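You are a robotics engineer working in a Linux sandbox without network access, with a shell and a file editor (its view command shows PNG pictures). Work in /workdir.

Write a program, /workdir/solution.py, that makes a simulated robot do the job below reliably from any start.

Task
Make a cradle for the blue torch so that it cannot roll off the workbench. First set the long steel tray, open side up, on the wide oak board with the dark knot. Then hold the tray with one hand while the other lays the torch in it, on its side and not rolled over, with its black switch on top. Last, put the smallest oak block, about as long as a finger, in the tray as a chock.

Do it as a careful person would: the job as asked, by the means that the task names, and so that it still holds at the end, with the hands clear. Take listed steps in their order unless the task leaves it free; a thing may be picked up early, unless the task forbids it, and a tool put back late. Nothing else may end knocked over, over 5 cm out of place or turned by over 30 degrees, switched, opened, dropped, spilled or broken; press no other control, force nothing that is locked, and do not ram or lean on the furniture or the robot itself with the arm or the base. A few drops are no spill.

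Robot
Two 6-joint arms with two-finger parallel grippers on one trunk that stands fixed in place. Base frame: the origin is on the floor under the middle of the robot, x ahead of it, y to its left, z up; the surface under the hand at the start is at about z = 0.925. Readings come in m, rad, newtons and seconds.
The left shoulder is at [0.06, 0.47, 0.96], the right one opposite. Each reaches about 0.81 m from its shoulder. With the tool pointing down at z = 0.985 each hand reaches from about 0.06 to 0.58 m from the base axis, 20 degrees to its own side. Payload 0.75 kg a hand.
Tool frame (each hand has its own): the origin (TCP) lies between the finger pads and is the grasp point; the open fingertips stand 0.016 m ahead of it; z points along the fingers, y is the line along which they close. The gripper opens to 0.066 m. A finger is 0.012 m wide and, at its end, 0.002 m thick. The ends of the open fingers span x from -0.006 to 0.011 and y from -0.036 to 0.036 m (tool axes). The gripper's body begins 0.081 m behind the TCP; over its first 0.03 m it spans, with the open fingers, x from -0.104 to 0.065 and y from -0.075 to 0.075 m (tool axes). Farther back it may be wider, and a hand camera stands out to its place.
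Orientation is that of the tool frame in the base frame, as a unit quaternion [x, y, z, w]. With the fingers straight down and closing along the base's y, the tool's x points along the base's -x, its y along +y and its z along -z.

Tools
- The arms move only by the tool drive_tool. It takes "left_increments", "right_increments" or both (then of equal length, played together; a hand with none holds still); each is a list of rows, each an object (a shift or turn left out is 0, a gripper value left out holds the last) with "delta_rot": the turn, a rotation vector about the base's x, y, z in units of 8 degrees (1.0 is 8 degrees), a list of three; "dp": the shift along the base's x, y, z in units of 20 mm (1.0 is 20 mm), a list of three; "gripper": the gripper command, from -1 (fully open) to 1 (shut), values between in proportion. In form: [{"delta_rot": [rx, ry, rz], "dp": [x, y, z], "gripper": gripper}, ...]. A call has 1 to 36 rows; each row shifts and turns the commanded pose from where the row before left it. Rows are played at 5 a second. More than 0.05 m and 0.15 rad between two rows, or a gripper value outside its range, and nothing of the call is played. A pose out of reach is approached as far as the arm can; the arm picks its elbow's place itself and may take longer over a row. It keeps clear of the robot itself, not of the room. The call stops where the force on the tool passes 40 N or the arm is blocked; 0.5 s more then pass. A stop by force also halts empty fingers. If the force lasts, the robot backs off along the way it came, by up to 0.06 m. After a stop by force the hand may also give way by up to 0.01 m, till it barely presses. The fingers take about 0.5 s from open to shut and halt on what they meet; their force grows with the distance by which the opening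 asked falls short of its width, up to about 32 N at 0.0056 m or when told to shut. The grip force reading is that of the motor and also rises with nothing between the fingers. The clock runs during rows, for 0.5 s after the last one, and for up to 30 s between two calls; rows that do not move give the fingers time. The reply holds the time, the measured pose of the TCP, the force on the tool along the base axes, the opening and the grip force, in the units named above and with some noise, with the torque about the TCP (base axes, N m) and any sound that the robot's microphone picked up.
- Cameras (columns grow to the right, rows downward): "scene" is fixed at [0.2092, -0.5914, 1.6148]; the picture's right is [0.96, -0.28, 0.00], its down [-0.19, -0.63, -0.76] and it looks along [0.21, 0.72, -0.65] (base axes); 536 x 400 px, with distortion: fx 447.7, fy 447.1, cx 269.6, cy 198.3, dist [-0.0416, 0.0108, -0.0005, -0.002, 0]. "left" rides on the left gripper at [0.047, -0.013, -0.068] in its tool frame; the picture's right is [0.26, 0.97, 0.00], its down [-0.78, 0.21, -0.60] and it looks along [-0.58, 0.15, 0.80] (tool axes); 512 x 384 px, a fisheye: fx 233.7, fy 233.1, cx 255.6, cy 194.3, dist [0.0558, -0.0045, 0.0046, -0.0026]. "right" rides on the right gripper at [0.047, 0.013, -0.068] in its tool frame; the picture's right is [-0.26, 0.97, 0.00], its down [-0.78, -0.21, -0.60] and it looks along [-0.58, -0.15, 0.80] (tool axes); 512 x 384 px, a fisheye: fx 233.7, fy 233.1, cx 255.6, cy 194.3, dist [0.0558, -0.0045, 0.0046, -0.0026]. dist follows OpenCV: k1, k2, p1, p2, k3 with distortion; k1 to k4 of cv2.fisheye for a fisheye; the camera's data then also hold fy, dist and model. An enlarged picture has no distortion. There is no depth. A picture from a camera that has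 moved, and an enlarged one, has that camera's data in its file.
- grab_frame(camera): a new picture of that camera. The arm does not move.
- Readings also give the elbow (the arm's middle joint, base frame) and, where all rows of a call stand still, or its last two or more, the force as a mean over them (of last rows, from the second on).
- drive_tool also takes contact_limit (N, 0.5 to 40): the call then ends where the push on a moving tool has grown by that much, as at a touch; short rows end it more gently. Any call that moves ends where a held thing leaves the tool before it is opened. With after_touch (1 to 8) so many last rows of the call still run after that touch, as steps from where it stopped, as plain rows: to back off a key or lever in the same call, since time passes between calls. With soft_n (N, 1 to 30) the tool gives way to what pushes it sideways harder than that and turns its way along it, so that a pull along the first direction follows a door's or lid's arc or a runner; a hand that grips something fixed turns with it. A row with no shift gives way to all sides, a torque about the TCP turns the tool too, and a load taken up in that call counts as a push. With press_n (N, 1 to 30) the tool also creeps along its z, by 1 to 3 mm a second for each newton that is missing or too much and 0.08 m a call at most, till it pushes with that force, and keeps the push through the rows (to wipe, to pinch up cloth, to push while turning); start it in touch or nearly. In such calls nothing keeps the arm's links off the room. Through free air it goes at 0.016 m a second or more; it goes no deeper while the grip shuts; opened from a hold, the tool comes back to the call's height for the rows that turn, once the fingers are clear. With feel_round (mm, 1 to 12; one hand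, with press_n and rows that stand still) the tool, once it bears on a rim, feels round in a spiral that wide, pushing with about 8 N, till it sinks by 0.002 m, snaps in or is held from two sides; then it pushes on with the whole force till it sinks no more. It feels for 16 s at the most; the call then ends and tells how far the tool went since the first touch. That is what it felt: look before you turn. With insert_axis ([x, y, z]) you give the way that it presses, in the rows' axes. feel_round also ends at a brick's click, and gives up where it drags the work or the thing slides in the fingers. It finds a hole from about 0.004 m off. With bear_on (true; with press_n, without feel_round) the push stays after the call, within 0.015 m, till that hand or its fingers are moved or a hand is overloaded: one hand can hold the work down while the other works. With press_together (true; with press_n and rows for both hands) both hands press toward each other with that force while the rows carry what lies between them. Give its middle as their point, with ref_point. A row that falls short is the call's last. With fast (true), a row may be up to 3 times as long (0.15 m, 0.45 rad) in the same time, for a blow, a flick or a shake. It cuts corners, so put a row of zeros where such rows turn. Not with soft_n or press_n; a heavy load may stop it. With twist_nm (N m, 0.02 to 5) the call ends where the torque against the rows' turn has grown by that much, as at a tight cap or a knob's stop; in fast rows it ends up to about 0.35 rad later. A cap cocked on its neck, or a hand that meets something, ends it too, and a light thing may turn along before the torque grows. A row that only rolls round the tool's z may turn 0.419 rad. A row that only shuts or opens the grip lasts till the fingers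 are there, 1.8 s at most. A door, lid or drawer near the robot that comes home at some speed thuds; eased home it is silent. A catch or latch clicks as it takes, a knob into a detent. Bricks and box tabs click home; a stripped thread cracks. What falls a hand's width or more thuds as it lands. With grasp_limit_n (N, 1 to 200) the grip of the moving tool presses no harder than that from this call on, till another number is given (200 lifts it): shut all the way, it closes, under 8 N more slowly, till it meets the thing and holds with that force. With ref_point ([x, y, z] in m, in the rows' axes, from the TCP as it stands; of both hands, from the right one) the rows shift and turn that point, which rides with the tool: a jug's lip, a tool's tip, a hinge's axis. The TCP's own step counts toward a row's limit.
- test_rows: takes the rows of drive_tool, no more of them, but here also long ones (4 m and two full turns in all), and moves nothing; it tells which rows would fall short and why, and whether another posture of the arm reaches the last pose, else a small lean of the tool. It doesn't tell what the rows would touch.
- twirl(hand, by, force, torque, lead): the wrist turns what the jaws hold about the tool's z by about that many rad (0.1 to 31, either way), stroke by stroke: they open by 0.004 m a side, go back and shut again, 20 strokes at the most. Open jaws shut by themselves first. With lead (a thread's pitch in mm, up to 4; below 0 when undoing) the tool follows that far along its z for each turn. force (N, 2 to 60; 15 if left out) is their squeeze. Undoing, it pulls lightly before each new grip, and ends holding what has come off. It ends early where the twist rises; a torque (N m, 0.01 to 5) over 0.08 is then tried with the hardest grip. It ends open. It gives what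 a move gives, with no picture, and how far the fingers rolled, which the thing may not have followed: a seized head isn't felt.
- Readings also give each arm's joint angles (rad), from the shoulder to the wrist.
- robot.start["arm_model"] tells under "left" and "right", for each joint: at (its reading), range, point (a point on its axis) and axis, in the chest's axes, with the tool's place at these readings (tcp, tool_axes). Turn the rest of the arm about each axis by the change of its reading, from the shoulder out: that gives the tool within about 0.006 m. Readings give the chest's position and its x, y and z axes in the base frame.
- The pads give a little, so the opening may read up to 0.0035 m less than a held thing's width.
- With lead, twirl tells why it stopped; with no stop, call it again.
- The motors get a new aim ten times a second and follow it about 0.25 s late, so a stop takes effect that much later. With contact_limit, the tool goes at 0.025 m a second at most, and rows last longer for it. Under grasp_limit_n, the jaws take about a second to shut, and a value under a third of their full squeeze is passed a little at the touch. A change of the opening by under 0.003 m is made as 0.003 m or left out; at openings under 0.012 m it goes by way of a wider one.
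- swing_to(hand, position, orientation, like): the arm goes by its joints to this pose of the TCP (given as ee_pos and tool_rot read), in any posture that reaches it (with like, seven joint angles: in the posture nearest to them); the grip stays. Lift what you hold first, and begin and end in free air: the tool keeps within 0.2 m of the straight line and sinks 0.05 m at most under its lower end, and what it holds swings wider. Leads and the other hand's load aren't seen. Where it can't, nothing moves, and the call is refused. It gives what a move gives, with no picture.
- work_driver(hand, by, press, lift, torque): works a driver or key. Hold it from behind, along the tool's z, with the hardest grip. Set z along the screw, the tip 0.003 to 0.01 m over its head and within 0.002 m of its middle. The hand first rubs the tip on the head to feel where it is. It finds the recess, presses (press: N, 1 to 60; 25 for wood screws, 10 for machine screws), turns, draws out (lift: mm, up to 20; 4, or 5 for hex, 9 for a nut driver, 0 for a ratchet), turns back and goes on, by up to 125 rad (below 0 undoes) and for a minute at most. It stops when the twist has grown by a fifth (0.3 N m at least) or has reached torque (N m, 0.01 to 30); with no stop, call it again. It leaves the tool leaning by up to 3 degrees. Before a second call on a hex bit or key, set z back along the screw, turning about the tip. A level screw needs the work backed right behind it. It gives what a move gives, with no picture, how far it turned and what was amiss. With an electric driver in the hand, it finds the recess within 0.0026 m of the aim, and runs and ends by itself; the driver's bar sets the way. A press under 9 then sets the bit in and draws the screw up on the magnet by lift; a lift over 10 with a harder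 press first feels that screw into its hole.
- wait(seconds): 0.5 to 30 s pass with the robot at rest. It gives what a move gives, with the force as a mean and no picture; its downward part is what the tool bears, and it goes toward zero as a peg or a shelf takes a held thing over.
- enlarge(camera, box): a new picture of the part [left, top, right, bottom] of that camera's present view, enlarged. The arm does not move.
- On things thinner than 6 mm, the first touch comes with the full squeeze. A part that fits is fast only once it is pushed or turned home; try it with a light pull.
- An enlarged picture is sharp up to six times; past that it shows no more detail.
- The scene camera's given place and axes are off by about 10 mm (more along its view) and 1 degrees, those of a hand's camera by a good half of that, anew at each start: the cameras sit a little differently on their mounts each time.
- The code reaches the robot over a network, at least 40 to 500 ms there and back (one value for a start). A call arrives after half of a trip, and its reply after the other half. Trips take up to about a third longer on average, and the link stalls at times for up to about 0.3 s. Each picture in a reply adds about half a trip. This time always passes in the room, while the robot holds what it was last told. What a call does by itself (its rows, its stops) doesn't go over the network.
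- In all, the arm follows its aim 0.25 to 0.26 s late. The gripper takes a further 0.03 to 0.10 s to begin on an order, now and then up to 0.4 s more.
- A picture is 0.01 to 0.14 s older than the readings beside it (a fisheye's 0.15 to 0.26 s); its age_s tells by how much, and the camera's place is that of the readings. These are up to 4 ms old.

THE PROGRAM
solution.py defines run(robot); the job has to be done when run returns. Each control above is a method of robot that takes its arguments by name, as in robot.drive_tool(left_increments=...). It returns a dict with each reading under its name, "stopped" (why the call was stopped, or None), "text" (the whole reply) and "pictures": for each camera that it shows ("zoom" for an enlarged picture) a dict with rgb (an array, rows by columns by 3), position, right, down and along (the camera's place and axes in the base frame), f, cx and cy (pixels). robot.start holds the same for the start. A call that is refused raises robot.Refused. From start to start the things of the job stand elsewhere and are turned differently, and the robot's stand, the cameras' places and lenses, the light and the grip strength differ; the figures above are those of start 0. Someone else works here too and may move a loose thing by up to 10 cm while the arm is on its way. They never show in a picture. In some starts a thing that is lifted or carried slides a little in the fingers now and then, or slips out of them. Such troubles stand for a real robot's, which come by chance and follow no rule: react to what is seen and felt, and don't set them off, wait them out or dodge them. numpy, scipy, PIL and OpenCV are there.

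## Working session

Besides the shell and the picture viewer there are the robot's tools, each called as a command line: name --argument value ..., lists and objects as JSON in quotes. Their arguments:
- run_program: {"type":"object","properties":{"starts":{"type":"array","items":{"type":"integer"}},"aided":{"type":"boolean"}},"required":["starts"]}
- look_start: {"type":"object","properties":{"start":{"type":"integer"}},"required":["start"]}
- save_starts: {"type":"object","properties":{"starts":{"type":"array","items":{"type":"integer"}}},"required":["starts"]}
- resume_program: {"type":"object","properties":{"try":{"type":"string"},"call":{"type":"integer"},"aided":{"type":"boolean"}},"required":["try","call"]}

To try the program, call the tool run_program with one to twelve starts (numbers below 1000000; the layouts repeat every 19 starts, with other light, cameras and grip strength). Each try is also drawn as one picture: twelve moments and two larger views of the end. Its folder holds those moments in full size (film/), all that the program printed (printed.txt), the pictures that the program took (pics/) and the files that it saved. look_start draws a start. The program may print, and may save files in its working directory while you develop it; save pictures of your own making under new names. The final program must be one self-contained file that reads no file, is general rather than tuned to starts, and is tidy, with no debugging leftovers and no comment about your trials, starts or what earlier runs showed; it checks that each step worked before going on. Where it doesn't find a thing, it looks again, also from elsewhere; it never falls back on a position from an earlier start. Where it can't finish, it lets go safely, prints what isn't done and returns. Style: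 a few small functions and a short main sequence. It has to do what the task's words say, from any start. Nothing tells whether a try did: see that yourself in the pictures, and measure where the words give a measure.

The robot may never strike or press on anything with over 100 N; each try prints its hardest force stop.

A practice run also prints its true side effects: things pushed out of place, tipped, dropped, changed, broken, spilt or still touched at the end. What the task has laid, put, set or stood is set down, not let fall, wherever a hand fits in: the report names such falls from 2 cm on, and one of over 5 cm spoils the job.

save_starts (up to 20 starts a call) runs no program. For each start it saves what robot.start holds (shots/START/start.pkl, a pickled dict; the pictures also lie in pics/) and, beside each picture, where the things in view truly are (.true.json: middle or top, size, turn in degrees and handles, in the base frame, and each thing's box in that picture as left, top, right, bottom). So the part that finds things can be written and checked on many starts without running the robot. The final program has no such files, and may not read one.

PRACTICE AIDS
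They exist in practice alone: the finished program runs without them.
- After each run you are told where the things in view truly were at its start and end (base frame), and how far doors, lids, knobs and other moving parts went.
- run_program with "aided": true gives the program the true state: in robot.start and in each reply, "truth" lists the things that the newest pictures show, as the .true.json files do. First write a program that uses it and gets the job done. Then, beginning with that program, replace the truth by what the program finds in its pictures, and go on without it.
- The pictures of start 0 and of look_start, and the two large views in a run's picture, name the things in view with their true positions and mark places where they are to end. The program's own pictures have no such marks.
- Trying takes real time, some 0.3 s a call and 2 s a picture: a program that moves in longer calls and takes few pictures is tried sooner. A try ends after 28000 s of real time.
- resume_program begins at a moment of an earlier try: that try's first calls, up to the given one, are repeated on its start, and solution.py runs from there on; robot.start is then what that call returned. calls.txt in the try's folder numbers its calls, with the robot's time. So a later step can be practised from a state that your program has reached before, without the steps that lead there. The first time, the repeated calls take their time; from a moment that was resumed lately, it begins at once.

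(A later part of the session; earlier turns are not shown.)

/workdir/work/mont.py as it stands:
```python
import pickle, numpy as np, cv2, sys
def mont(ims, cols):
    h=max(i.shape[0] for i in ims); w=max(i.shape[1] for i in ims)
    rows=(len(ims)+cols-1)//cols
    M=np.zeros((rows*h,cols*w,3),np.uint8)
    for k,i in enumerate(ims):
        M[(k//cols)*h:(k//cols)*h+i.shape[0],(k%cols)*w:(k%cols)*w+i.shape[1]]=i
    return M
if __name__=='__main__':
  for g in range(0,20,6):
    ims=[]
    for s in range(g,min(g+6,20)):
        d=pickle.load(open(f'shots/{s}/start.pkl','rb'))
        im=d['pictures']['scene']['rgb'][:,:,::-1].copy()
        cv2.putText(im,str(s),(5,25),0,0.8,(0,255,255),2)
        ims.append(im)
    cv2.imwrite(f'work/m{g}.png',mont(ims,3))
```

run_program --starts '[14]' --aided true

```text
start 14: the program ran to its end; ended at 5 s after 10 calls; force stops 0; side effects: none; picture: runs/002_start14/film.png
truly, at the start (base frame, m): magnetic parts tray middle [0.521, 0.248, 0.937], turned -90.0 degrees; thick oak sample middle [0.457, 0.048, 0.944], turned -106.0 degrees; torch middle [0.407, -0.169, 0.947], turned 46.0 degrees; magnet tray top [0.521, 0.248, 0.929], turned -90.0 degrees; oak scrap middle [0.636, -0.215, 0.935], turned 107.0 degrees; orbital sander middle [0.586, 0.491, 0.995], turned 50.0 degrees; wood router middle [0.744, 0.164, 1.039], turned -70.0 degrees
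truly, at the end (base frame, m): magnetic parts tray middle [0.521, 0.248, 0.937], turned -90.0 degrees; thick oak sample middle [0.457, 0.048, 0.944], turned -106.0 degrees; torch middle [0.407, -0.169, 0.947], turned 46.0 degrees; magnet tray top [0.521, 0.248, 0.929], turned -90.0 degrees; oak scrap middle [0.636, -0.215, 0.935], turned 107.0 degrees; orbital sander middle [0.586, 0.491, 0.995], turned 50.0 degrees; wood router middle [0.744, 0.164, 1.039], turned -70.0 degrees
tray', 'centre': [0.521, 0.248, 0.937], 'size': [0.125, 0.225, 0.024], 'yaw': -90.0, 'tilt': 0, 'foot_top_z': [0.925, 0.949]}, {'name': 'thick oak sample', 'centre': [0.457, 0.048, 0.944], 'size': [0.14, 0.2, 0.038], 'yaw': -106.0, 'tilt': 0, 'foot_top_z': [0.925, 0.963]}, {'name': 'torch', 'centre': [0.407, -0.169, 0.947], 'size': [0.167, 0.044, 0.044], 'yaw': 46.0, 'tilt': 0, 'foot_top_z': [0.925, 0.969], 'handles': [[0.391, -0.186, 0.943]]}, {'name': 'magnet tray', 'top': [0.521, 0.248, 0.929], 'size': [0.103, 0.203], 'yaw': -90.0}, {'name': 'oak scrap', 'centre': [0.636, -0.215, 0.935], 'size': [0.06, 0.03, 0.02], 'yaw': 107.0, 'tilt': 0, 'foot_top_z': [0.925, 0.945]}, {'name': 'orbital sander', 'centre': [0.586, 0.491, 0.995], 'size': [0.193, 0.125, 0.14], 'yaw': 50.0, 'tilt': 0, 'foot_top_z': [0.925, 1.065]}, {'name': 'wood router', 'centre': [0.744, 0.164, 1.039], 'size': [0.242, 0.15, 0.228], 'yaw': -70.0, 'tilt': 0, 'foot_top_z': [0.925, 1.153]}]
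1.73 times; it has an f, cx and cy of its own {'position': array([ 0.2663, -0.0831,  1.2061]), 'right': array([ 0.2555,  0.9667, -0.0084]), 'down': array([ 0.7782, -0.2004,  0.5951]), 'along': array([ 0.5737, -0.1586, -0.8036]), 'f': 404.0, 'cx': 254.9, 'cy': 260.9, 'age_s': 0.187, 'rgb': (512, 512, 3)}
clock: 5.1
left_ee_pos: [0.3103, 0.1717, 1.1352]
left_tool_rot: [0.001, 1.0, 0.004, -0.003]
left_ft_force: [2.2, -1.6, 1.5]
left_mean force: [1.67, -1.99, 1.88]
left_wrist_torque: [0.03, 0.03, 0.0]
left_opening: 0.066
left_finger_force: 0.1
left_joint angles: [0.873, 0.154, 0.0, 1.121, 0.0, 1.88, 0.871]
left_elbow: [0.1271, 0.3901, 1.247]
right_ee_pos: [0.3132, -0.0962, 1.1384]
right_tool_rot: [-0.001, 1.0, -0.004, -0.003]
right_ft_force: [-11.2, -16.6, -13.6]
right_mean force: [-12.14, -17.27, -14.48]
right_wrist_torque: [0.22, -0.26, -0.08]
right_opening: 0.066
right_finger_force: 0.1
right_joint angles: [0.976, 0.454, 0.0, 0.651, 0.0, 2.046, 0.974]
right_elbow: [0.1641, -0.3171, 1.2031]
chest position: [-0.0001, -0.0, 0.96]
chest axes: [[1.0, 0.0, 0.0], [0.0, 1.0, 0.0], [0.0, 0.0, 1.0]]
dict_keys(['stopped', 'text', 'clock', 'left_ee_pos', 'left_tool_rot', 'left_ft_force', 'left_mean force', 'left_wrist_torque', 'left_opening', 'left_finger_force', 'left_joint angles', 'left_elbow', 'right_ee_pos', 'right_tool_rot', 'right_ft_force', 'right_mean force', 'right_wrist_torque', 'right_opening', 'right_finger_force', 'right_joint angles', 'right_elbow', 'chest position', 'chest axes', 'truth', 'pictures'])
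```

```bash
cd /workdir; ls -R runs/002_start14 | head -60; cut -c1-700 runs/002_start14/printed.txt | head -90; cat runs/002_start14/calls.txt
```

```text
runs/002_start14:
calls.txt
film
film.png
pics
printed.txt
solution.py

runs/002_start14/film:
00_0s.png
01_0s.png
02_0s.png
03_5s.png
04_5s.png
05_5s.png
06_5s.png
07_5s.png
08_5s.png
09_5s.png
10_5s.png
11_5s.png

runs/002_start14/pics:
000_left.json
000_left.png
000_right.json
000_right.png
000_scene.json
000_scene.png
001_zoom.json
001_zoom.png
002_zoom.json
002_zoom.png
003_zoom.json
003_zoom.png
004_zoom.json
004_zoom.png
008_right.json
008_right.png
009_zoom.json
009_zoom.png
/workdir/runs/002_start14 ['Refused', 'start']
dict_keys(['stopped', 'text', 'clock', 'left_ee_pos', 'left_tool_rot', 'left_ft_force', 'left_wrist_torque', 'left_opening', 'left_finger_force', 'left_joint angles', 'left_elbow', 'right_ee_pos', 'right_tool_rot', 'right_ft_force', 'right_wrist_torque', 'right_opening', 'right_finger_force', 'right_joint angles', 'right_elbow', 'chest position', 'chest axes', 'truth', 'pictures', 'arm_model'])
3.01 times; it has an f, cx and cy of its own {'position': array([0.6497, 0.5407, 1.7286]), 'right': array([-0.9208,  0.3901,  0.    ]), 'down': array([ 0.2984,  0.7044, -0.6441]), 'along': array([-0.2512, -0.5931, -0.765 ]), 'f': 1352.4, 'cx': -67.4, 'cy': 268.6, 'age_s': 0.085, 'rgb': (396, 536, 3)}
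2.78 times; it has an f, cx and cy of its own {'position': array([0.6497, 0.5407, 1.7286]), 'right': array([-0.9208,  0.3901,  0.    ]), 'down': array([ 0.2984,  0.7044, -0.6441]), 'along': array([-0.2512, -0.5931, -0.765 ]), 'f': 1250.1, 'cx': 97.7, 'cy': 530.2, 'age_s': 0.092, 'rgb': (396, 536, 3)}
3.32 times; it has an f, cx and cy of its own {'position': array([0.6497, 0.5407, 1.7286]), 'right': array([-0.9208,  0.3901,  0.    ]), 'down': array([ 0.2984,  0.7044, -0.6441]), 'along': array([-0.2512, -0.5931, -0.765 ]), 'f': 1489.6, 'cx': 232.1, 'cy': -293.6, 'age_s': 0.07, 'rgb': (396, 536, 3)}
5.26 times; it has an f, cx and cy of its own {'position': array([0.6497, 0.5407, 1.7286]), 'right': array([-0.9208,  0.3901,  0.    ]), 'down': array([ 0.2984,  0.7044, -0.6441]), 'along': array([-0.2512, -0.5931, -0.765 ]), 'f': 2364.7, 'cx': 318.3, 'cy': 307.5, 'age_s': 0.048, 'rgb': (396, 536, 3)}
clock: 2.7
left_ee_pos: [0.3104, 0.1717, 1.1353]
left_tool_rot: [0.001, 1.0, 0.004, -0.003]
left_ft_force: [1.8, -2.0, 3.1]
left_wrist_torque: [0.05, 0.02, 0.01]
left_opening: 0.066
left_finger_force: 0.0
left_joint angles: [0.873, 0.154, 0.0, 1.121, 0.0, 1.88, 0.871]
left_elbow: [0.1271, 0.3901, 1.247]
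right_ee_pos: [0.3128, -0.0963, 1.1381]
right_tool_rot: [-0.001, 1.0, -0.004, -0.003]
right_ft_force: [-13.7, -19.9, -15.7]
right_wrist_torque: [0.21, -0.23, -0.1]
right_opening: 0.066
right_finger_force: 0.0
right_joint angles: [0.976, 0.452, 0.0, 0.654, 0.0, 2.044, 0.974]
right_elbow: [0.1639, -0.3171, 1.204]
right joints allow a turn about the tool's z of: [2.094, -4.014]
chest position: [-0.0001, -0.0, 0.96]
chest axes: [[1.0, 0.0, 0.0], [0.0, 1.0, 0.0], [0.0, 0.0, 1.0]]
dict_keys(['stopped', 'text', 'clock', 'left_ee_pos', 'left_tool_rot', 'left_ft_force', 'left_wrist_torque', 'left_opening', 'left_finger_force', 'left_joint angles', 'left_elbow', 'right_ee_pos', 'right_tool_rot', 'right_ft_force', 'right_wrist_torque', 'right_opening', 'right_finger_force', 'right_joint angles', 'right_elbow', "right joints allow a turn about the tool's z of", 'chest position', 'chest axes', 'truth', 'pictures']) dict_keys([])
right hand would fall short: row 1 (row 1: joint 5 at its end (1 is at the shoulder); short by 0.366 m and 0.0 rad; no clear posture reaches the last pose from here)
dict_keys(['stopped', 'text', 'right hand would fall short', 'truth', 'pictures'])
right hand would fall short: row 1 (row 1: joint 5 at its end (1 is at the shoulder); short by 0.177 m and 0.0 rad; no clear posture reaches the last pose from here)
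dict_keys(['stopped', 'text', 'right hand would fall short', 'truth', 'pictures'])
taken
dict_keys(['stopped', 'text', 'taken', 'truth', 'pictures'])
[{'name': 'magnetic parts tray', 'centre': [0.521, 0.248, 0.937], 'size': [0.125, 0.225, 0.024], 'yaw': -90.0, 'tilt': 0, 'foot_top_z': [0.925, 0.949]}, {'name': 'thick oak sample', 'centre': [0.457, 0.048, 0.944], 'size': [0.14, 0.2, 0.038], 'yaw': -106.0, 'tilt': 0, 'foot_top_z': [0.925, 0.963]}, {'name': 'torch', 'centre': [0.407, -0.169, 0.947], 'size': [0.167, 0.044, 0.044], 'yaw': 46.0, 'tilt': 0, 'foot_top_z': [0.925, 0.969], 'handles': [[0.391, -0.186, 0.943]]}, {'name': 'magnet tray', 'top': [0.521, 0.248, 0.929], 'size': [0.103, 0.203], 'yaw': -90.0}, {'name': 'oak scrap', 'centre': [0.636, -0.215, 0.935], 'size': [0.06, 0.03, 0.02], 'yaw': 107.0, 'tilt': 0, 'foot_top_z': [0.925, 0
1.73 times; it has an f, cx and cy of its own {'position': array([ 0.2663, -0.0831,  1.2061]), 'right': array([ 0.2555,  0.9667, -0.0084]), 'down': array([ 0.7782, -0.2004,  0.5951]), 'along': array([ 0.5737, -0.1586, -0.8036]), 'f': 404.0, 'cx': 254.9, 'cy': 260.9, 'age_s': 0.187, 'rgb': (512, 512, 3)}
clock: 5.1
left_ee_pos: [0.3103, 0.1717, 1.1352]
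left_tool_rot: [0.001, 1.0, 0.004, -0.003]
left_ft_force: [2.2, -1.6, 1.5]
left_mean force: [1.67, -1.99, 1.88]
left_wrist_torque: [0.03, 0.03, 0.0]
left_opening: 0.066
left_finger_force: 0.1
left_joint angles: [0.873, 0.154, 0.0, 1.121, 0.0, 1.88, 0.871]
left_elbow: [0.1271, 0.3901, 1.247]
right_ee_pos: [0.3132, -0.0962, 1.1384]
right_tool_rot: [-0.001, 1.0, -0.004, -0.003]
right_ft_force: [-11.2, -16.6, -13.6]
right_mean force: [-12.14, -17.27, -14.48]
right_wrist_torque: [0.22, -0.26, -0.08]
right_opening: 0.066
right_finger_force: 0.1
right_joint angles: [0.976, 0.454, 0.0, 0.651, 0.0, 2.046, 0.974]
right_elbow: [0.1641, -0.3171, 1.2031]
chest position: [-0.0001, -0.0, 0.96]
chest axes: [[1.0, 0.0, 0.0], [0.0, 1.0, 0.0], [0.0, 0.0, 1.0]]
dict_keys(['stopped', 'text', 'clock', 'left_ee_pos', 'left_tool_rot', 'left_ft_force', 'left_mean force', 'left_wrist_torque', 'left_opening', 'left_finger_force', 'left_joint angles', 'left_elbow', 'right_ee_pos', 'right_tool_rot', 'right_ft_force', 'right_mean force', 'right_wrist_torque', 'right_opening', 'right_finger_force', 'right_joint angles', 'right_elbow', 'chest position', 'chest axes', 'truth', 'pictures'])
1 0.1 s enlarge
2 0.5 s enlarge
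3 0.8 s enlarge
4 1.1 s enlarge
5 2.7 s drive_tool
6 2.9 s test_rows
7 3.2 s test_rows
8 3.5 s grab_frame
9 3.8 s enlarge
10 5.1 s wait
```

```bash
cd /workdir; cat > work/sheet.py <<'E'
import sys, cv2, numpy as np, os
sys.path.insert(0,'/workdir/work')
from mont import mont
out=sys.argv[1]; cols=int(sys.argv[2]); sc=float(os.environ.get('SC',1))
ims=[]
for f in sys.argv[3:]:
    im=cv2.imread(f)
    if sc!=1: im=cv2.resize(im,None,fx=sc,fy=sc,interpolation=cv2.INTER_AREA if sc<1 else cv2.INTER_CUBIC)
    cv2.putText(im,os.path.basename(f)[:-4],(5,18),0,0.55,(0,255,255),1)
    ims.append(im)
cv2.imwrite(out,mont(ims,cols))
E
python3 work/sheet.py work/s.png 3 runs/002_start14/pics/00[1-9]*.png
```

```text
(no output)
```

View /workdir/work/s.png

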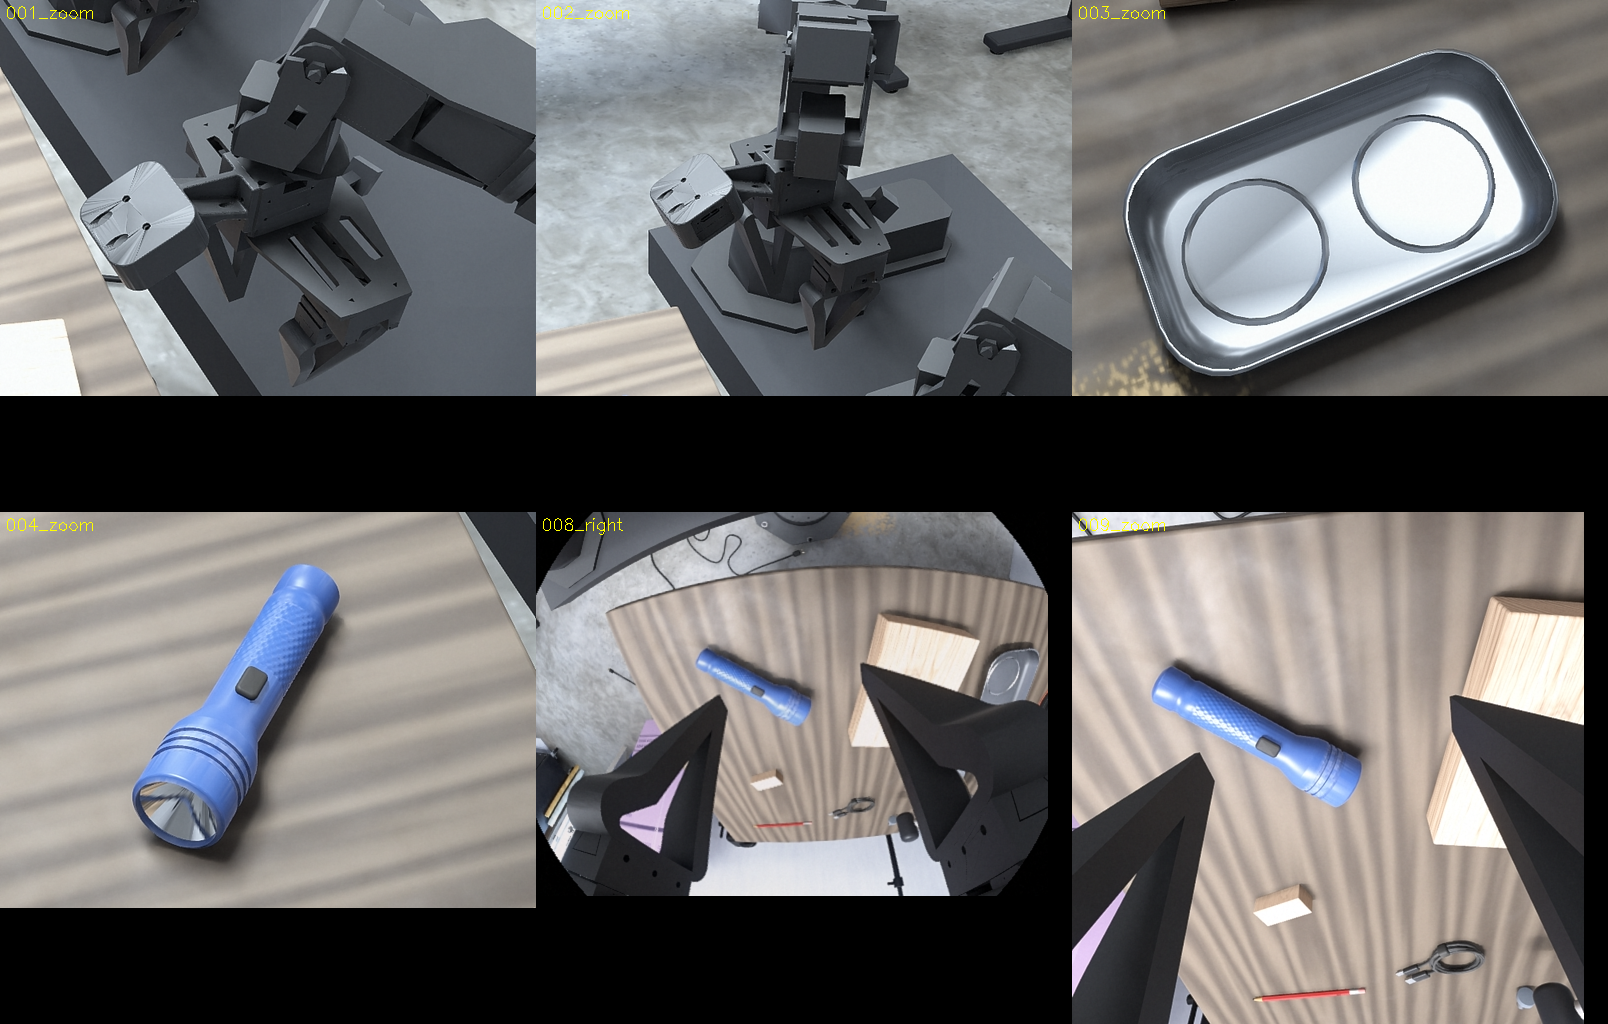

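```bash
cd /workdir
cat > work/xlib.py <<'E'
import numpy as np, pickle, os
from scipy.spatial.transform import Rotation as Rot
class Rec:
    def __init__(s, robot):
        s.r=robot; s.start=robot.start; s.Refused=robot.Refused; s.log=[('start',{},robot.start)]; s.last=robot.start
    def __getattr__(s,name):
        def f(**k):
            r=getattr(s.r,name)(**k); s.log.append((name,k,r))
            if 'left_ee_pos' in r: s.last=r
            return r
        return f
    def save(s):
        pickle.dump(s.log,open('log.pkl','wb'))
def pose(r,h):
    return np.array(r[h+'_ee_pos']), Rot.from_quat(r[h+'_tool_rot'])
DOWN=Rot.from_quat([0,1,0,0])
def orient(yaw=0,pitch=0,roll=0):
    """degrees; pitch>0: fingers lean away from the camera side; roll about the heading"""
    return Rot.from_euler('z',yaw,degrees=True)*Rot.from_euler('x',roll,degrees=True)*Rot.from_euler('y',-pitch,degrees=True)*DOWN
def rows_to(dp,dr,step=0.025,turn=0.12,grip=None):
    n=max(1,int(np.ceil(max(np.linalg.norm(dp)/step,np.linalg.norm(dr)/turn))))
    row={'dp':list(np.array(dp)/n/0.02),'delta_rot':list(np.array(dr)/n/np.radians(8))}
    if grip is not None: row['gripper']=grip
    return [row]*n
def drive(rb,h,rows,**k):
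    for i in range(0,len(rows),36):
        r=rb.drive_tool(**{h+'_increments':rows[i:i+36]},**k)
        if r['stopped']: print('STOP',r['stopped']); break
    return r
def go(rb,h,p,R,n=1,step=0.025,**k):
    for i in range(n):
        p0,R0=pose(rb.last,h)
        r=drive(rb,h,rows_to(np.array(p)-p0,(R*R0.inv()).as_rotvec(),step),**k)
        p1,R1=pose(r,h)
        print(h,'go',np.round(p,3),'err mm',np.round((p1-p)*1000,1),'deg',np.round((R1*R.inv()).as_rotvec(degrees=True),1),'F',r[h+'_ft_force'],'q',r[h+'_joint angles'])
    return r
def rel(rb,h,dp,dr=(0,0,0),step=0.025,grip=None,**k):
    p0,R0=pose(rb.last,h)
    r=drive(rb,h,rows_to(dp,dr,step,grip=grip),**k)
    p1,R1=pose(r,h)
    print(h,'rel',np.round(np.array(dp)*1000,1),'moved',np.round((p1-p0)*1000,1),'deg',np.round((R1*R0.inv()).as_rotvec(degrees=True),1),'at',p1,'F',r[h+'_ft_force'],'T',r[h+'_wrist_torque'],'op',r[h+'_opening'],r[h+'_finger_force'])
    return r
def truth(r):
    return {t['name']:t for t in r['truth']}
E
cat > solution.py <<'E'
import sys; sys.path.insert(0,'/workdir/work')
from xlib import *
def run(robot):
    rb=Rec(robot); T=truth(robot.start)
    tor=np.array(T['torch']['centre']); bo=np.array(T['thick oak sample']['centre']); tr=np.array(T['magnetic parts tray']['centre'])
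    def snap(h):
        rb.wait(seconds=0.5); rb.grab_frame(camera=h)
    go(rb,'right',[0.38,-0.15,1.10],orient(30,0),3); snap('right')
    for d in (0.001,0.002,-0.002):
        for i in range(6): rel(rb,'right',[0,0,d])
    for d in (0.001,-0.001):
        for i in range(6): rel(rb,'right',[d,0,0])
    snap('right')
    for p,o in [([0.40,-0.05,1.10],(45,15)),([0.45,0.03,1.05],(45,30)),([0.47,0.06,1.02],(50,35)),([0.50,0.09,1.02],(50,40)),([0.42,-0.05,1.10],(-30,10,20)),([0.42,-0.05,1.12],(-110,0,20)),([0.42,-0.02,1.08],(-130,-25)),([0.40,-0.15,1.05],(-90,0)),([0.40,-0.15,1.05],(0,0)),([0.40,-0.15,1.05],(90,0))]:
        go(rb,'right',p,orient(*o),2); snap('right')
    go(rb,'right',[0.35,-0.3,1.12],orient(0,0))
    for p,o in [([0.45,0.25,1.10],(0,0)),([0.50,0.25,1.05],(0,0)),([0.50,0.25,1.02],(-45,10)),([0.52,0.28,1.05],(-90,10)),([0.45,0.1,1.08],(-45,15)),([0.47,0.05,1.05],(-45,30)),([0.45,0.1,1.08],(45,0,-25)),([0.42,0.25,1.0],(90,0)),([0.42,0.25,1.0],(0,20))]:
        go(rb,'left',p,orient(*o),2); snap('left')
    rb.save()
E
```

```text
(no output)
```

run_program --starts '[18]' --aided true

```text
start 18: the program ran to its end; ended at 117 s after 114 calls; force stops 1, the hardest at 40 N; side effects: none; picture: runs/003_start18/film.png
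truly, at the start (base frame, m): magnetic parts tray middle [0.521, 0.248, 0.937], turned -90.0 degrees; thick oak sample middle [0.478, 0.049, 0.944], turned -102.0 degrees; torch middle [0.421, -0.226, 0.947], turned 3.0 degrees; magnet tray top [0.521, 0.248, 0.929], turned -90.0 degrees; oak scrap middle [0.594, -0.112, 0.935], turned 114.0 degrees; box of wood screws middle [0.465, 0.576, 0.951], turned -90.0 degrees; long oak offcut middle [0.592, 0.733, 0.944], turned -104.0 degrees; orbital sander middle [0.586, 0.491, 0.995], turned 50.0 degrees
truly, at the end (base frame, m): magnetic parts tray middle [0.521, 0.248, 0.937], turned -90.0 degrees; thick oak sample middle [0.478, 0.049, 0.944], turned -102.0 degrees; torch middle [0.421, -0.226, 0.947], turned 3.0 degrees; magnet tray top [0.521, 0.248, 0.929], turned -90.0 degrees; oak scrap middle [0.594, -0.112, 0.935], turned 114.0 degrees; orbital sander middle [0.586, 0.491, 0.995], turned 50.0 degrees; box of wood screws middle [0.465, 0.576, 0.951], turned -90.0 degrees; wood router middle [0.744, 0.164, 1.039], turned -70.0 degrees
.1 ] err mm [-1.1  0.6 -1.4] deg [ 0.7  0.5 -0.3] F [-16.7, 9.0, -11.5] q [0.517, 0.351, 0.0, 0.96, -0.007, 1.843, 0.51]
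left go [0.45 0.25 1.1 ] err mm [ 0.5 -0.8 -1.4] deg [0.6 0.1 0. ] F [-1.4, 0.6, 1.4] q [0.518, 0.356, 0.0, 0.953, -0.009, 1.84, 0.515]
left go [0.5  0.25 1.05] err mm [-2.8  1.3  0.2] deg [ 0.  -0.1  0.3] F [-18.6, 8.8, -7.0] q [0.464, 0.489, 0.0, 0.904, -0.002, 1.749, 0.468]
left go [0.5  0.25 1.05] err mm [ 2.1 -0.9 -0.1] deg [-0.2 -0.5  0.2] F [-20.5, 9.7, -10.9] q [0.464, 0.506, 0.0, 0.878, 0.0, 1.749, 0.468]
left go [0.5  0.25 1.02] err mm [  2.6  -1.2 -16.6] deg [ 0.8  2.5 -0. ] F [20.2, -10.0, 4.7] q [0.438, 0.398, 0.0, 1.215, 0.066, 1.41, -0.354]
left go [0.5  0.25 1.02] err mm [ 0.8 -0.4  0.2] deg [-0.2  0.1 -0.5] F [19.3, -9.9, 5.3] q [0.438, 0.356, 0.0, 1.227, 0.066, 1.396, -0.363]
left go [0.52 0.28 1.05] err mm [-2.2  0.4 15.2] deg [-2.5 -0.4  0.5] F [-20.1, 5.0, -9.2] q [0.311, 0.45, 0.0, 0.932, 0.204, 1.679, -1.222]
left go [0.52 0.28 1.05] err mm [0.3 1.  3.1] deg [-0.3  0.1 -0. ] F [-4.0, 1.9, 2.5] q [0.321, 0.473, 0.0, 0.93, 0.171, 1.681, -1.227]
left go [0.45 0.1  1.08] err mm [ 0.5  0.1 -2.4] deg [ 1.1  0.1 -0.8] F [-15.2, 15.7, -10.6] q [0.759, 0.517, 0.0, 0.784, -0.003, 1.595, -0.042]
left go [0.45 0.1  1.08] err mm [ 1.9 -2.7 -6.1] deg [0.5 0.1 0.2] F [10.5, -9.4, 8.0] q [0.761, 0.522, 0.0, 0.789, 0.0, 1.578, -0.021]
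left go [0.47 0.05 1.05] err mm [  1.4   1.3 -16.2] deg [1.3 1.6 0. ] F [19.1, -18.5, 5.9] q [0.794, 0.489, 0.0, 1.037, -0.002, 1.129, 0.012]
left go [0.47 0.05 1.05] err mm [-0.2 -0.7 -2.7] deg [ 0.1 -0.   0.1] F [12.2, -11.7, 0.5] q [0.803, 0.468, 0.0, 1.038, -0.012, 1.112, 0.019]
left go [0.45 0.1  1.08] err mm [-0.2 -3.2  1.9] deg [ 4.4 -0.   1. ] F [0.7, -2.3, -8.1] q [0.784, 0.391, 0.0, 1.004, -0.056, 1.363, 1.574]
left go [0.45 0.1  1.08] err mm [0.2 0.2 5.2] deg [-0.3 -0.1  0.8] F [15.9, -16.1, 7.0] q [0.756, 0.337, 0.0, 1.093, 0.01, 1.271, 1.553]
left go [0.42 0.25 1.  ] err mm [0.2 0.1 7.5] deg [ 1.  -1.5 -0.8] F [14.7, -9.9, 1.4] q [0.56, 0.213, 0.0, 1.47, -0.026, 1.447, 2.121]
left go [0.42 0.25 1.  ] err mm [-2.4  2.   3.7] deg [ 0.2 -0.   0.1] F [11.8, -8.0, 3.6] q [0.548, 0.211, 0.0, 1.484, 0.0, 1.445, 2.121]
left go [0.42 0.25 1.  ] err mm [ 0.8  3.2 -4. ] deg [-0.2  2.9  0.5] F [13.7, -9.8, 2.5] q [0.621, 0.068, 0.0, 1.735, -0.192, 1.103, 0.698]
left go [0.42 0.25 1.  ] err mm [-0.6  0.5  0.7] deg [ 0.   0.3 -0.7] F [13.2, -9.8, 1.3] q [0.644, 0.045, 0.0, 1.756, -0.229, 1.072, 0.714]
```

```bash
cd /workdir; cut -c1-200 runs/003_start18/printed.txt | head -60; SC=0.62 python3 work/sheet.py work/s.png 5 $(ls runs/003_start18/pics/*.png | grep -v 000_ | head -20)
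```

```text
right go [ 0.38 -0.15  1.1 ] err mm [ 0.7  0.  -5.5] deg [-0.2  1.4 -0.5] F [15.4, 14.4, 12.2] q [0.777, 0.382, 0.0, 0.925, 0.016, 1.854, 0.264]
right go [ 0.38 -0.15  1.1 ] err mm [ 2.5 -1.2 -5. ] deg [-0.4  0.7 -0.1] F [13.7, 11.7, 5.8] q [0.777, 0.38, 0.0, 0.925, 0.005, 1.85, 0.255]
right go [ 0.38 -0.15  1.1 ] err mm [-0.7  0.3 -1.2] deg [-0.3  0.2  0.4] F [3.5, 2.3, -3.5] q [0.787, 0.372, 0.0, 0.925, 0.0, 1.85, 0.255]
right rel [0. 0. 1.] moved [-0.2  0.3  0.3] deg [ 0.  -0.1  0.1] at [ 0.379  -0.1493  1.0995] F [1.7, -0.4, -7.1] T [0.18, -0.11, 0.04] op 0.066 0.0
right rel [0. 0. 1.] moved [0.  0.2 1. ] deg [ 0.1 -0.1 -0. ] at [ 0.379  -0.1491  1.1005] F [-1.7, -2.4, -10.7] T [0.32, -0.25, 0.06] op 0.066 0.0
right rel [0. 0. 1.] moved [-0.3  0.1  2.4] deg [ 0.1 -0.2  0. ] at [ 0.3787 -0.149   1.1029] F [-4.3, -3.9, -11.6] T [0.36, -0.27, 0.04] op 0.066 0.0
right rel [0. 0. 1.] moved [ 0.2 -0.1  3.4] deg [ 0.3 -0.2  0. ] at [ 0.3789 -0.1491  1.1063] F [-5.7, -5.9, -11.6] T [0.36, -0.29, 0.08] op 0.066 0.0
right rel [0. 0. 1.] moved [0.  0.1 0.4] deg [0. 0. 0.] at [ 0.3789 -0.149   1.1067] F [-4.4, -5.6, -10.4] T [0.36, -0.19, 0.07] op 0.066 0.1
right rel [0. 0. 1.] moved [-0.4 -0.1  1.8] deg [ 0.  -0.1 -0. ] at [ 0.3785 -0.1491  1.1085] F [-6.0, -8.1, -12.1] T [0.36, -0.28, 0.07] op 0.066 0.1
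right rel [0. 0. 2.] moved [-0.3 -0.5  3.3] deg [ 0.2 -0.2  0. ] at [ 0.3782 -0.1496  1.1118] F [-7.4, -8.8, -12.6] T [0.38, -0.25, 0.05] op 0.066 0.0
right rel [0. 0. 2.] moved [-0.4 -0.3  4.8] deg [ 0.3 -0.1  0. ] at [ 0.3778 -0.1499  1.1166] F [-9.7, -10.9, -12.6] T [0.34, -0.25, 0.05] op 0.066 0.0
right rel [0. 0. 2.] moved [-0.3 -0.2  4. ] deg [ 0.1 -0.2 -0. ] at [ 0.3775 -0.1501  1.1206] F [-11.9, -12.9, -13.4] T [0.34, -0.24, 0.06] op 0.066 0.1
right rel [0. 0. 2.] moved [-0.2 -0.2  2.2] deg [ 0.1 -0.1  0. ] at [ 0.3773 -0.1503  1.1228] F [-12.2, -13.8, -14.7] T [0.33, -0.25, 0.05] op 0.066 0.0
right rel [0. 0. 2.] moved [-0.7 -0.3  5.4] deg [ 0.2 -0.3 -0. ] at [ 0.3766 -0.1506  1.1282] F [-14.5, -16.6, -16.0] T [0.33, -0.24, 0.03] op 0.066 0.0
right rel [0. 0. 2.] moved [-0.4 -0.4  2.2] deg [0. 0. 0.] at [ 0.3762 -0.151   1.1304] F [-17.0, -16.9, -17.7] T [0.31, -0.25, 0.05] op 0.066 0.0
right rel [ 0.  0. -2.] moved [-0.1  0.1  0.2] deg [0. 0. 0.] at [ 0.3761 -0.1509  1.1306] F [-8.9, -9.5, -6.6] T [-0.12, 0.19, 0.06] op 0.066 0.0
right rel [ 0.  0. -2.] moved [ 1.   0.7 -0.6] deg [ 0.3 -0.2  0. ] at [ 0.3771 -0.1502  1.13  ] F [6.2, 5.7, 10.0] T [-0.27, 0.36, 0.08] op 0.066 0.1
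right rel [ 0.  0. -2.] moved [ 0.4  0.4 -4.4] deg [-0.3  0.2 -0. ] at [ 0.3775 -0.1498  1.1256] F [7.6, 7.5, 11.6] T [-0.28, 0.34, 0.05] op 0.066 0.0
right rel [ 0.  0. -2.] moved [ 0.1  0.3 -3.9] deg [-0.2  0.2  0. ] at [ 0.3776 -0.1495  1.1217] F [10.9, 10.4, 11.5] T [-0.29, 0.36, 0.06] op 0.066 0.0
right rel [ 0.  0. -2.] moved [ 0.3  0.2 -2.9] deg [-0.2  0.2  0. ] at [ 0.3779 -0.1493  1.1188] F [11.8, 11.8, 12.2] T [-0.31, 0.34, 0.04] op 0.066 0.1
right rel [ 0.  0. -2.] moved [ 0.3  0.6 -4. ] deg [-0.   0.1  0. ] at [ 0.3782 -0.1487  1.1148] F [12.4, 12.7, 12.2] T [-0.29, 0.3, 0.05] op 0.066 0.0
right rel [1. 0. 0.] moved [ 0.   0.  -0.2] deg [0. 0. 0.] at [ 0.3782 -0.1487  1.1146] F [5.7, 5.6, 5.6] T [-0.13, 0.18, 0.04] op 0.066 0.2
right rel [1. 0. 0.] moved [0.  0.1 0. ] deg [0. 0. 0.] at [ 0.3782 -0.1486  1.1146] F [3.4, 3.9, 3.0] T [-0.09, 0.16, 0.0] op 0.066 0.0
right rel [1. 0. 0.] moved [0.1 0.  0.2] deg [ 0.  -0.1 -0. ] at [ 0.3783 -0.1486  1.1148] F [-6.7, -4.8, -6.8] T [0.05, 0.0, -0.02] op 0.066 0.1
right rel [1. 0. 0.] moved [ 1.4 -0.3  2.6] deg [ 0.3 -0.3 -0.1] at [ 0.3797 -0.1489  1.1174] F [-15.6, -15.2, -14.8] T [0.3, -0.25, 0.0] op 0.066 0.0
right rel [1. 0. 0.] moved [ 0.7 -0.6  0.6] deg [0. 0. 0.] at [ 0.3804 -0.1495  1.118 ] F [-15.0, -14.6, -14.3] T [0.32, -0.28, -0.01] op 0.066 0.1
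right rel [1. 0. 0.] moved [0.3 0.2 1.4] deg [ 0.1 -0.2 -0. ] at [ 0.3807 -0.1493  1.1194] F [-16.6, -15.9, -16.3] T [0.36, -0.27, -0.05] op 0.066 0.0
right rel [-1.  0.  0.] moved [0. 0. 0.] deg [0. 0. 0.] at [ 0.3807 -0.1493  1.1194] F [-5.4, -5.9, -4.1] T [0.07, -0.01, 0.01] op 0.066 0.1
right rel [-1.  0.  0.] moved [ 0.1 -0.1 -0.1] deg [0. 0. 0.] at [ 0.3808 -0.1494  1.1193] F [3.3, 4.5, 6.0] T [-0.12, 0.16, 0.01] op 0.066 0.1
right rel [-1.  0.  0.] moved [-0.1 -0.1 -0.2] deg [0. 0. 0.] at [ 0.3807 -0.1495  1.1191] F [6.1, 6.6, 7.4] T [-0.02, 0.05, 0.01] op 0.066 0.0
right rel [-1.  0.  0.] moved [-0.5 -0.1 -0.4] deg [-0.   0.1  0. ] at [ 0.3802 -0.1496  1.1187] F [10.1, 8.8, 10.6] T [-0.11, 0.16, 0.05] op 0.066 0.0
right rel [-1.  0.  0.] moved [-0.4 -0.1 -1.5] deg [-0.3  0.3 -0. ] at [ 0.3798 -0.1497  1.1172] F [10.9, 9.5, 11.2] T [-0.29, 0.33, 0.04] op 0.066 0.0
right rel [-1.  0.  0.] moved [-1.3  0.4 -3.3] deg [-0.2  0.2  0.1] at [ 0.3785 -0.1493  1.1139] F [14.4, 12.6, 11.7] T [-0.28, 0.33, 0.04] op 0.066 0.0
right go [ 0.4  -0.05  1.1 ] err mm [-3.9 -4.7  4.2] deg [ 0.4  0.3 -0.2] F [-15.9, -19.7, -13.9] q [0.899, 0.527, 0.0, 0.677, -0.023, 1.676, 0.113]
right go [ 0.4  -0.05  1.1 ] err mm [ 0.1  0.4 -1. ] deg [ 0.3 -0.2 -0. ] F [-15.5, -21.8, -14.1] q [0.901, 0.555, 0.0, 0.648, -0.028, 1.676, 0.108]
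right go [0.45 0.03 1.05] err mm [-0.1 -0.8 -2.4] deg [-0.6  0.2  0.4] F [-16.4, -24.3, -9.6] q [0.93, 0.747, 0.0, 0.546, -0.073, 1.34, 0.134]
right go [0.45 0.03 1.05] err mm [ 1.1  2.8 -0.4] deg [ 0.4 -0.6 -0.1] F [6.1, 8.9, 6.7] q [0.935, 0.749, 0.0, 0.545, -0.084, 1.319, 0.15]
right go [0.47 0.06 1.02] err mm [-3.6  0.2 -0.1] deg [-0.   0.1 -0.1] F [-2.5, -1.0, 3.0] q [0.927, 0.827, 0.0, 0.527, -0.035, 1.18, 0.058]
right go [0.47 0.06 1.02] err mm [ 0.7 -1.  -0.2] deg [ 0.2 -0.1  0. ] F [-20.9, -26.7, -10.3] q [0.92, 0.834, 0.0, 0.513, -0.03, 1.18, 0.049]
right go [0.5  0.09 1.02] err mm [-17.7 -19.4 -20.3] deg [-3.5  2.8 -0.1] F [11.6, 16.2, 1.1] q [0.915, 0.979, 0.0, 0.307, -0.028, 1.236, 0.042]
right go [0.5  0.09 1.02] err mm [-18.  -20.1   4.2] deg [-1.7  1.5  0. ] F [-5.8, -7.5, 0.0] q [0.915, 0.976, 0.0, 0.244, -0.028, 1.265, 0.042]
right go [ 0.42 -0.05  1.1 ] err mm [  3.8   6.3 -12.3] deg [-2.3  0.  -0.1] F [18.5, 22.8, 11.6] q [0.918, 0.555, 0.0, 0.709, -0.15, 1.543, 1.445]
right go [ 0.42 -0.05  1.1 ] err mm [-0.1 -0.8  0.5] deg [-0.6  0.7 -0.3] F [18.3, 24.4, 14.5] q [0.906, 0.51, 0.0, 0.744, -0.124, 1.536, 1.447]
right go [ 0.42 -0.05  1.12] err mm [-1.9 -4.4  4.1] deg [-5.4 -3.2 34.7] F [3.3, 3.7, 3.3] q [0.977, 0.733, 0.0, 0.258, -0.346, 1.871, 2.124]
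right go [ 0.42 -0.05  1.12] err mm [-3.5 -7.   5.3] deg [-4.9 -2.9 32. ] F [-4.5, -7.8, -3.2] q [0.979, 0.738, 0.0, 0.244, -0.351, 1.892, 2.168]
STOP stopped in row 9 (right hand): the force on the tool passed its limit at 40 N (the readings are from after the stop); the commanded pose is now the measured one
right go [ 0.42 -0.02  1.08] err mm [ -1.2  -5.8 -17.6] deg [-13.2   3.9   6.5] F [12.7, 16.7, 16.3] q [0.913, 0.88, 0.0, 0.162, -0.065, 1.883, 3.021]
STOP stopped in row 3 (right hand): the arm was blocked; the commanded pose is now the measured one
right go [ 0.42 -0.02  1.08] err mm [ -3.8 -10.1 -57. ] deg [-17.5   9.4   5.9] F [-4.0, -4.3, 0.4] q [0.906, 0.923, 0.0, 0.204, -0.047, 1.915, 3.04]
STOP stopped in row 3 (right hand): the arm was blocked; the commanded pose is now the measured one
right go [ 0.4  -0.15  1.05] err mm [  7.2  89.2 -66.6] deg [ -7.5   2.8 -26.2] F [-23.2, -28.4, -11.9] q [0.873, 0.984, 0.0, 0.23, -0.017, 2.065, 2.894]
STOP stopped in row 4 (right hand): the arm was blocked; the commanded pose is now the measured one
right go [ 0.4  -0.15  1.05] err mm [  3.9  63.9 -89. ] deg [-15.    8.5 -18. ] F [-2.4, -1.9, -0.3] q [0.846, 1.051, 0.0, 0.201, -0.017, 2.19, 2.726]
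right go [ 0.4  -0.15  1.05] err mm [-0.2  3.3  4.8] deg [-0.6  3.6 -0.5] F [18.6, 19.5, 9.1] q [0.745, 0.449, 0.0, 0.955, 0.037, 1.791, 0.759]
right go [ 0.4  -0.15  1.05] err mm [ 0.9 -1.2  0.6] deg [0.  0.7 0. ] F [18.7, 17.1, 8.1] q [0.749, 0.398, 0.0, 1.049, 0.009, 1.703, 0.749]
right go [ 0.4  -0.15  1.05] err mm [-3.2 -2.   8.7] deg [1.1 2.5 0.2] F [-7.8, -7.5, -6.3] q [0.738, 0.396, 0.0, 1.026, 0.042, 1.74, -0.829]
right go [ 0.4  -0.15  1.05] err mm [ 1.7 -1.4  1.3] deg [0.1 0.2 0.3] F [10.4, 9.2, 8.1] q [0.749, 0.394, 0.0, 1.054, 0.003, 1.696, -0.827]
right go [ 0.35 -0.3   1.12] err mm [2.1 5.6 0.5] deg [-1.9  0.2  0.3] F [12.2, 9.9, 6.8] q [0.559, -0.03, 0.0, 1.403, -0.028, 1.787, 0.545]
left go [0.45 0.25 1.1 ] err mm [-1.1  0.6 -1.4] deg [ 0.7  0.5 -0.3] F [-16.7, 9.0, -11.5] q [0.517, 0.351, 0.0, 0.96, -0.007, 1.843, 0.51]
left go [0.45 0.25 1.1 ] err mm [ 0.5 -0.8 -1.4] deg [0.6 0.1 0. ] F [-1.4, 0.6, 1.4] q [0.518, 0.356, 0.0, 0.953, -0.009, 1.84, 0.515]
```

View /workdir/work/s.png

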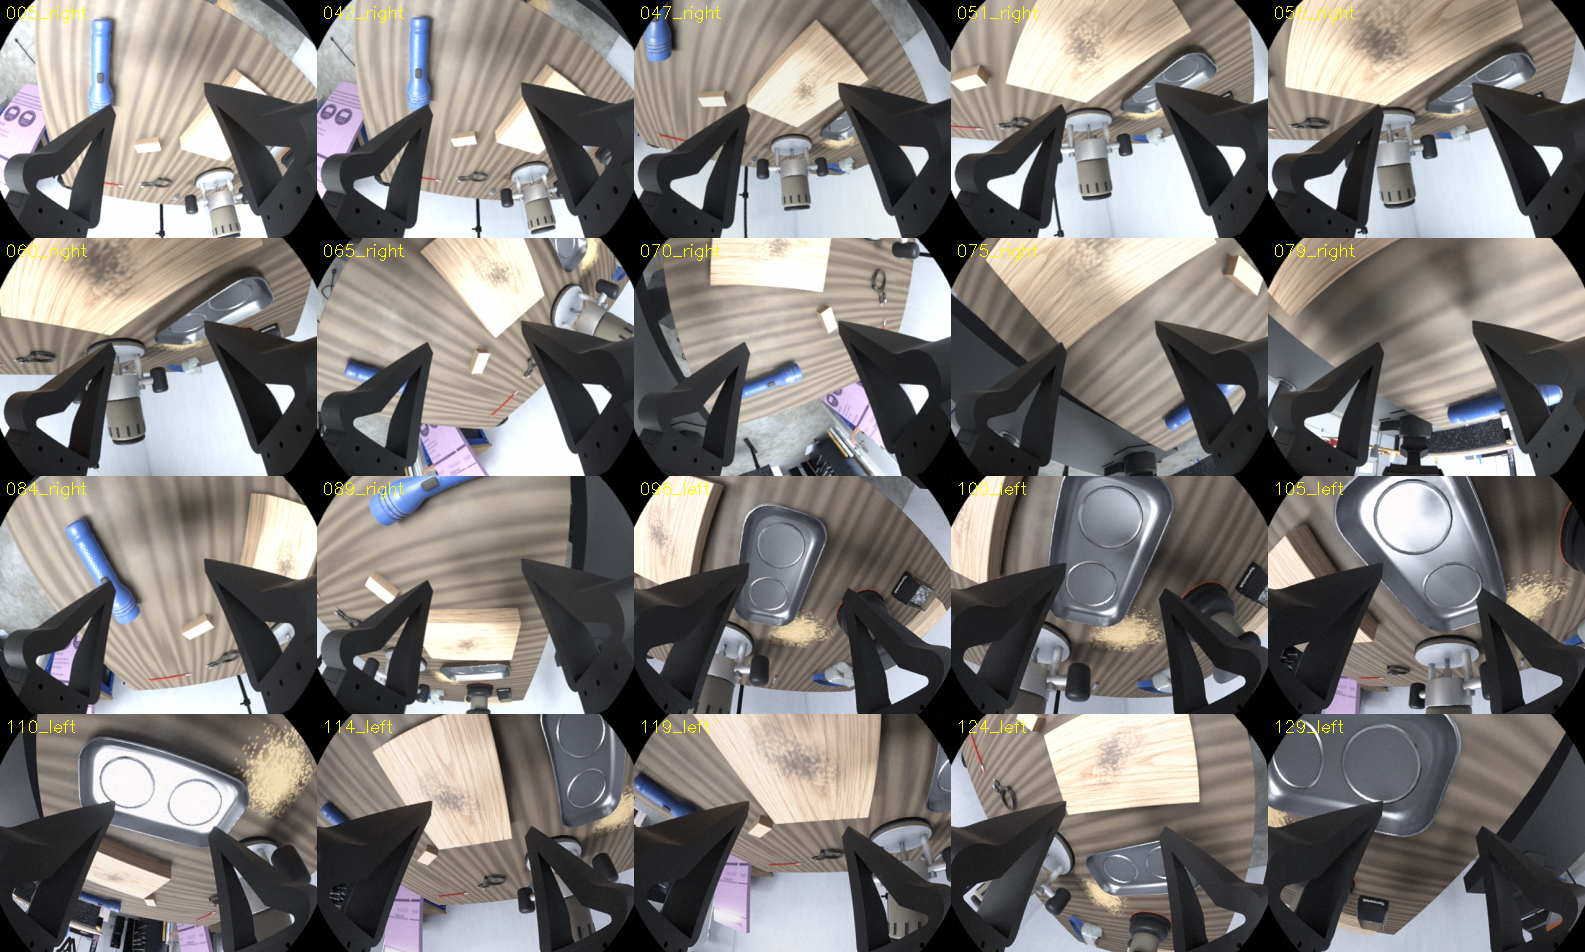

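```bash
cd /workdir
cat > work/v1.py <<'E'
import cv2,numpy as np,sys
sys.path.insert(0,'work')
from mont import mont
ims=[]
for f in sys.argv[1:]:
    im=cv2.imread(f); g=cv2.GaussianBlur(im.astype(np.float32),(0,0),0.8)
    w=(g[...,2]-g[...,0])/(g[...,2]+g[...,0]+20)
    ims+= [im, cv2.applyColorMap(np.clip(128+w*500,0,255).astype(np.uint8),cv2.COLORMAP_TURBO)]
ims=ims[0::2]+ims[1::2]
cv2.imwrite('work/s.png',mont(ims,len(ims)//2))
E
P=runs/003_start18/pics; python3 work/v1.py $P/100_left.png $P/110_left.png $P/124_left.png
```

```text
(no output)
```

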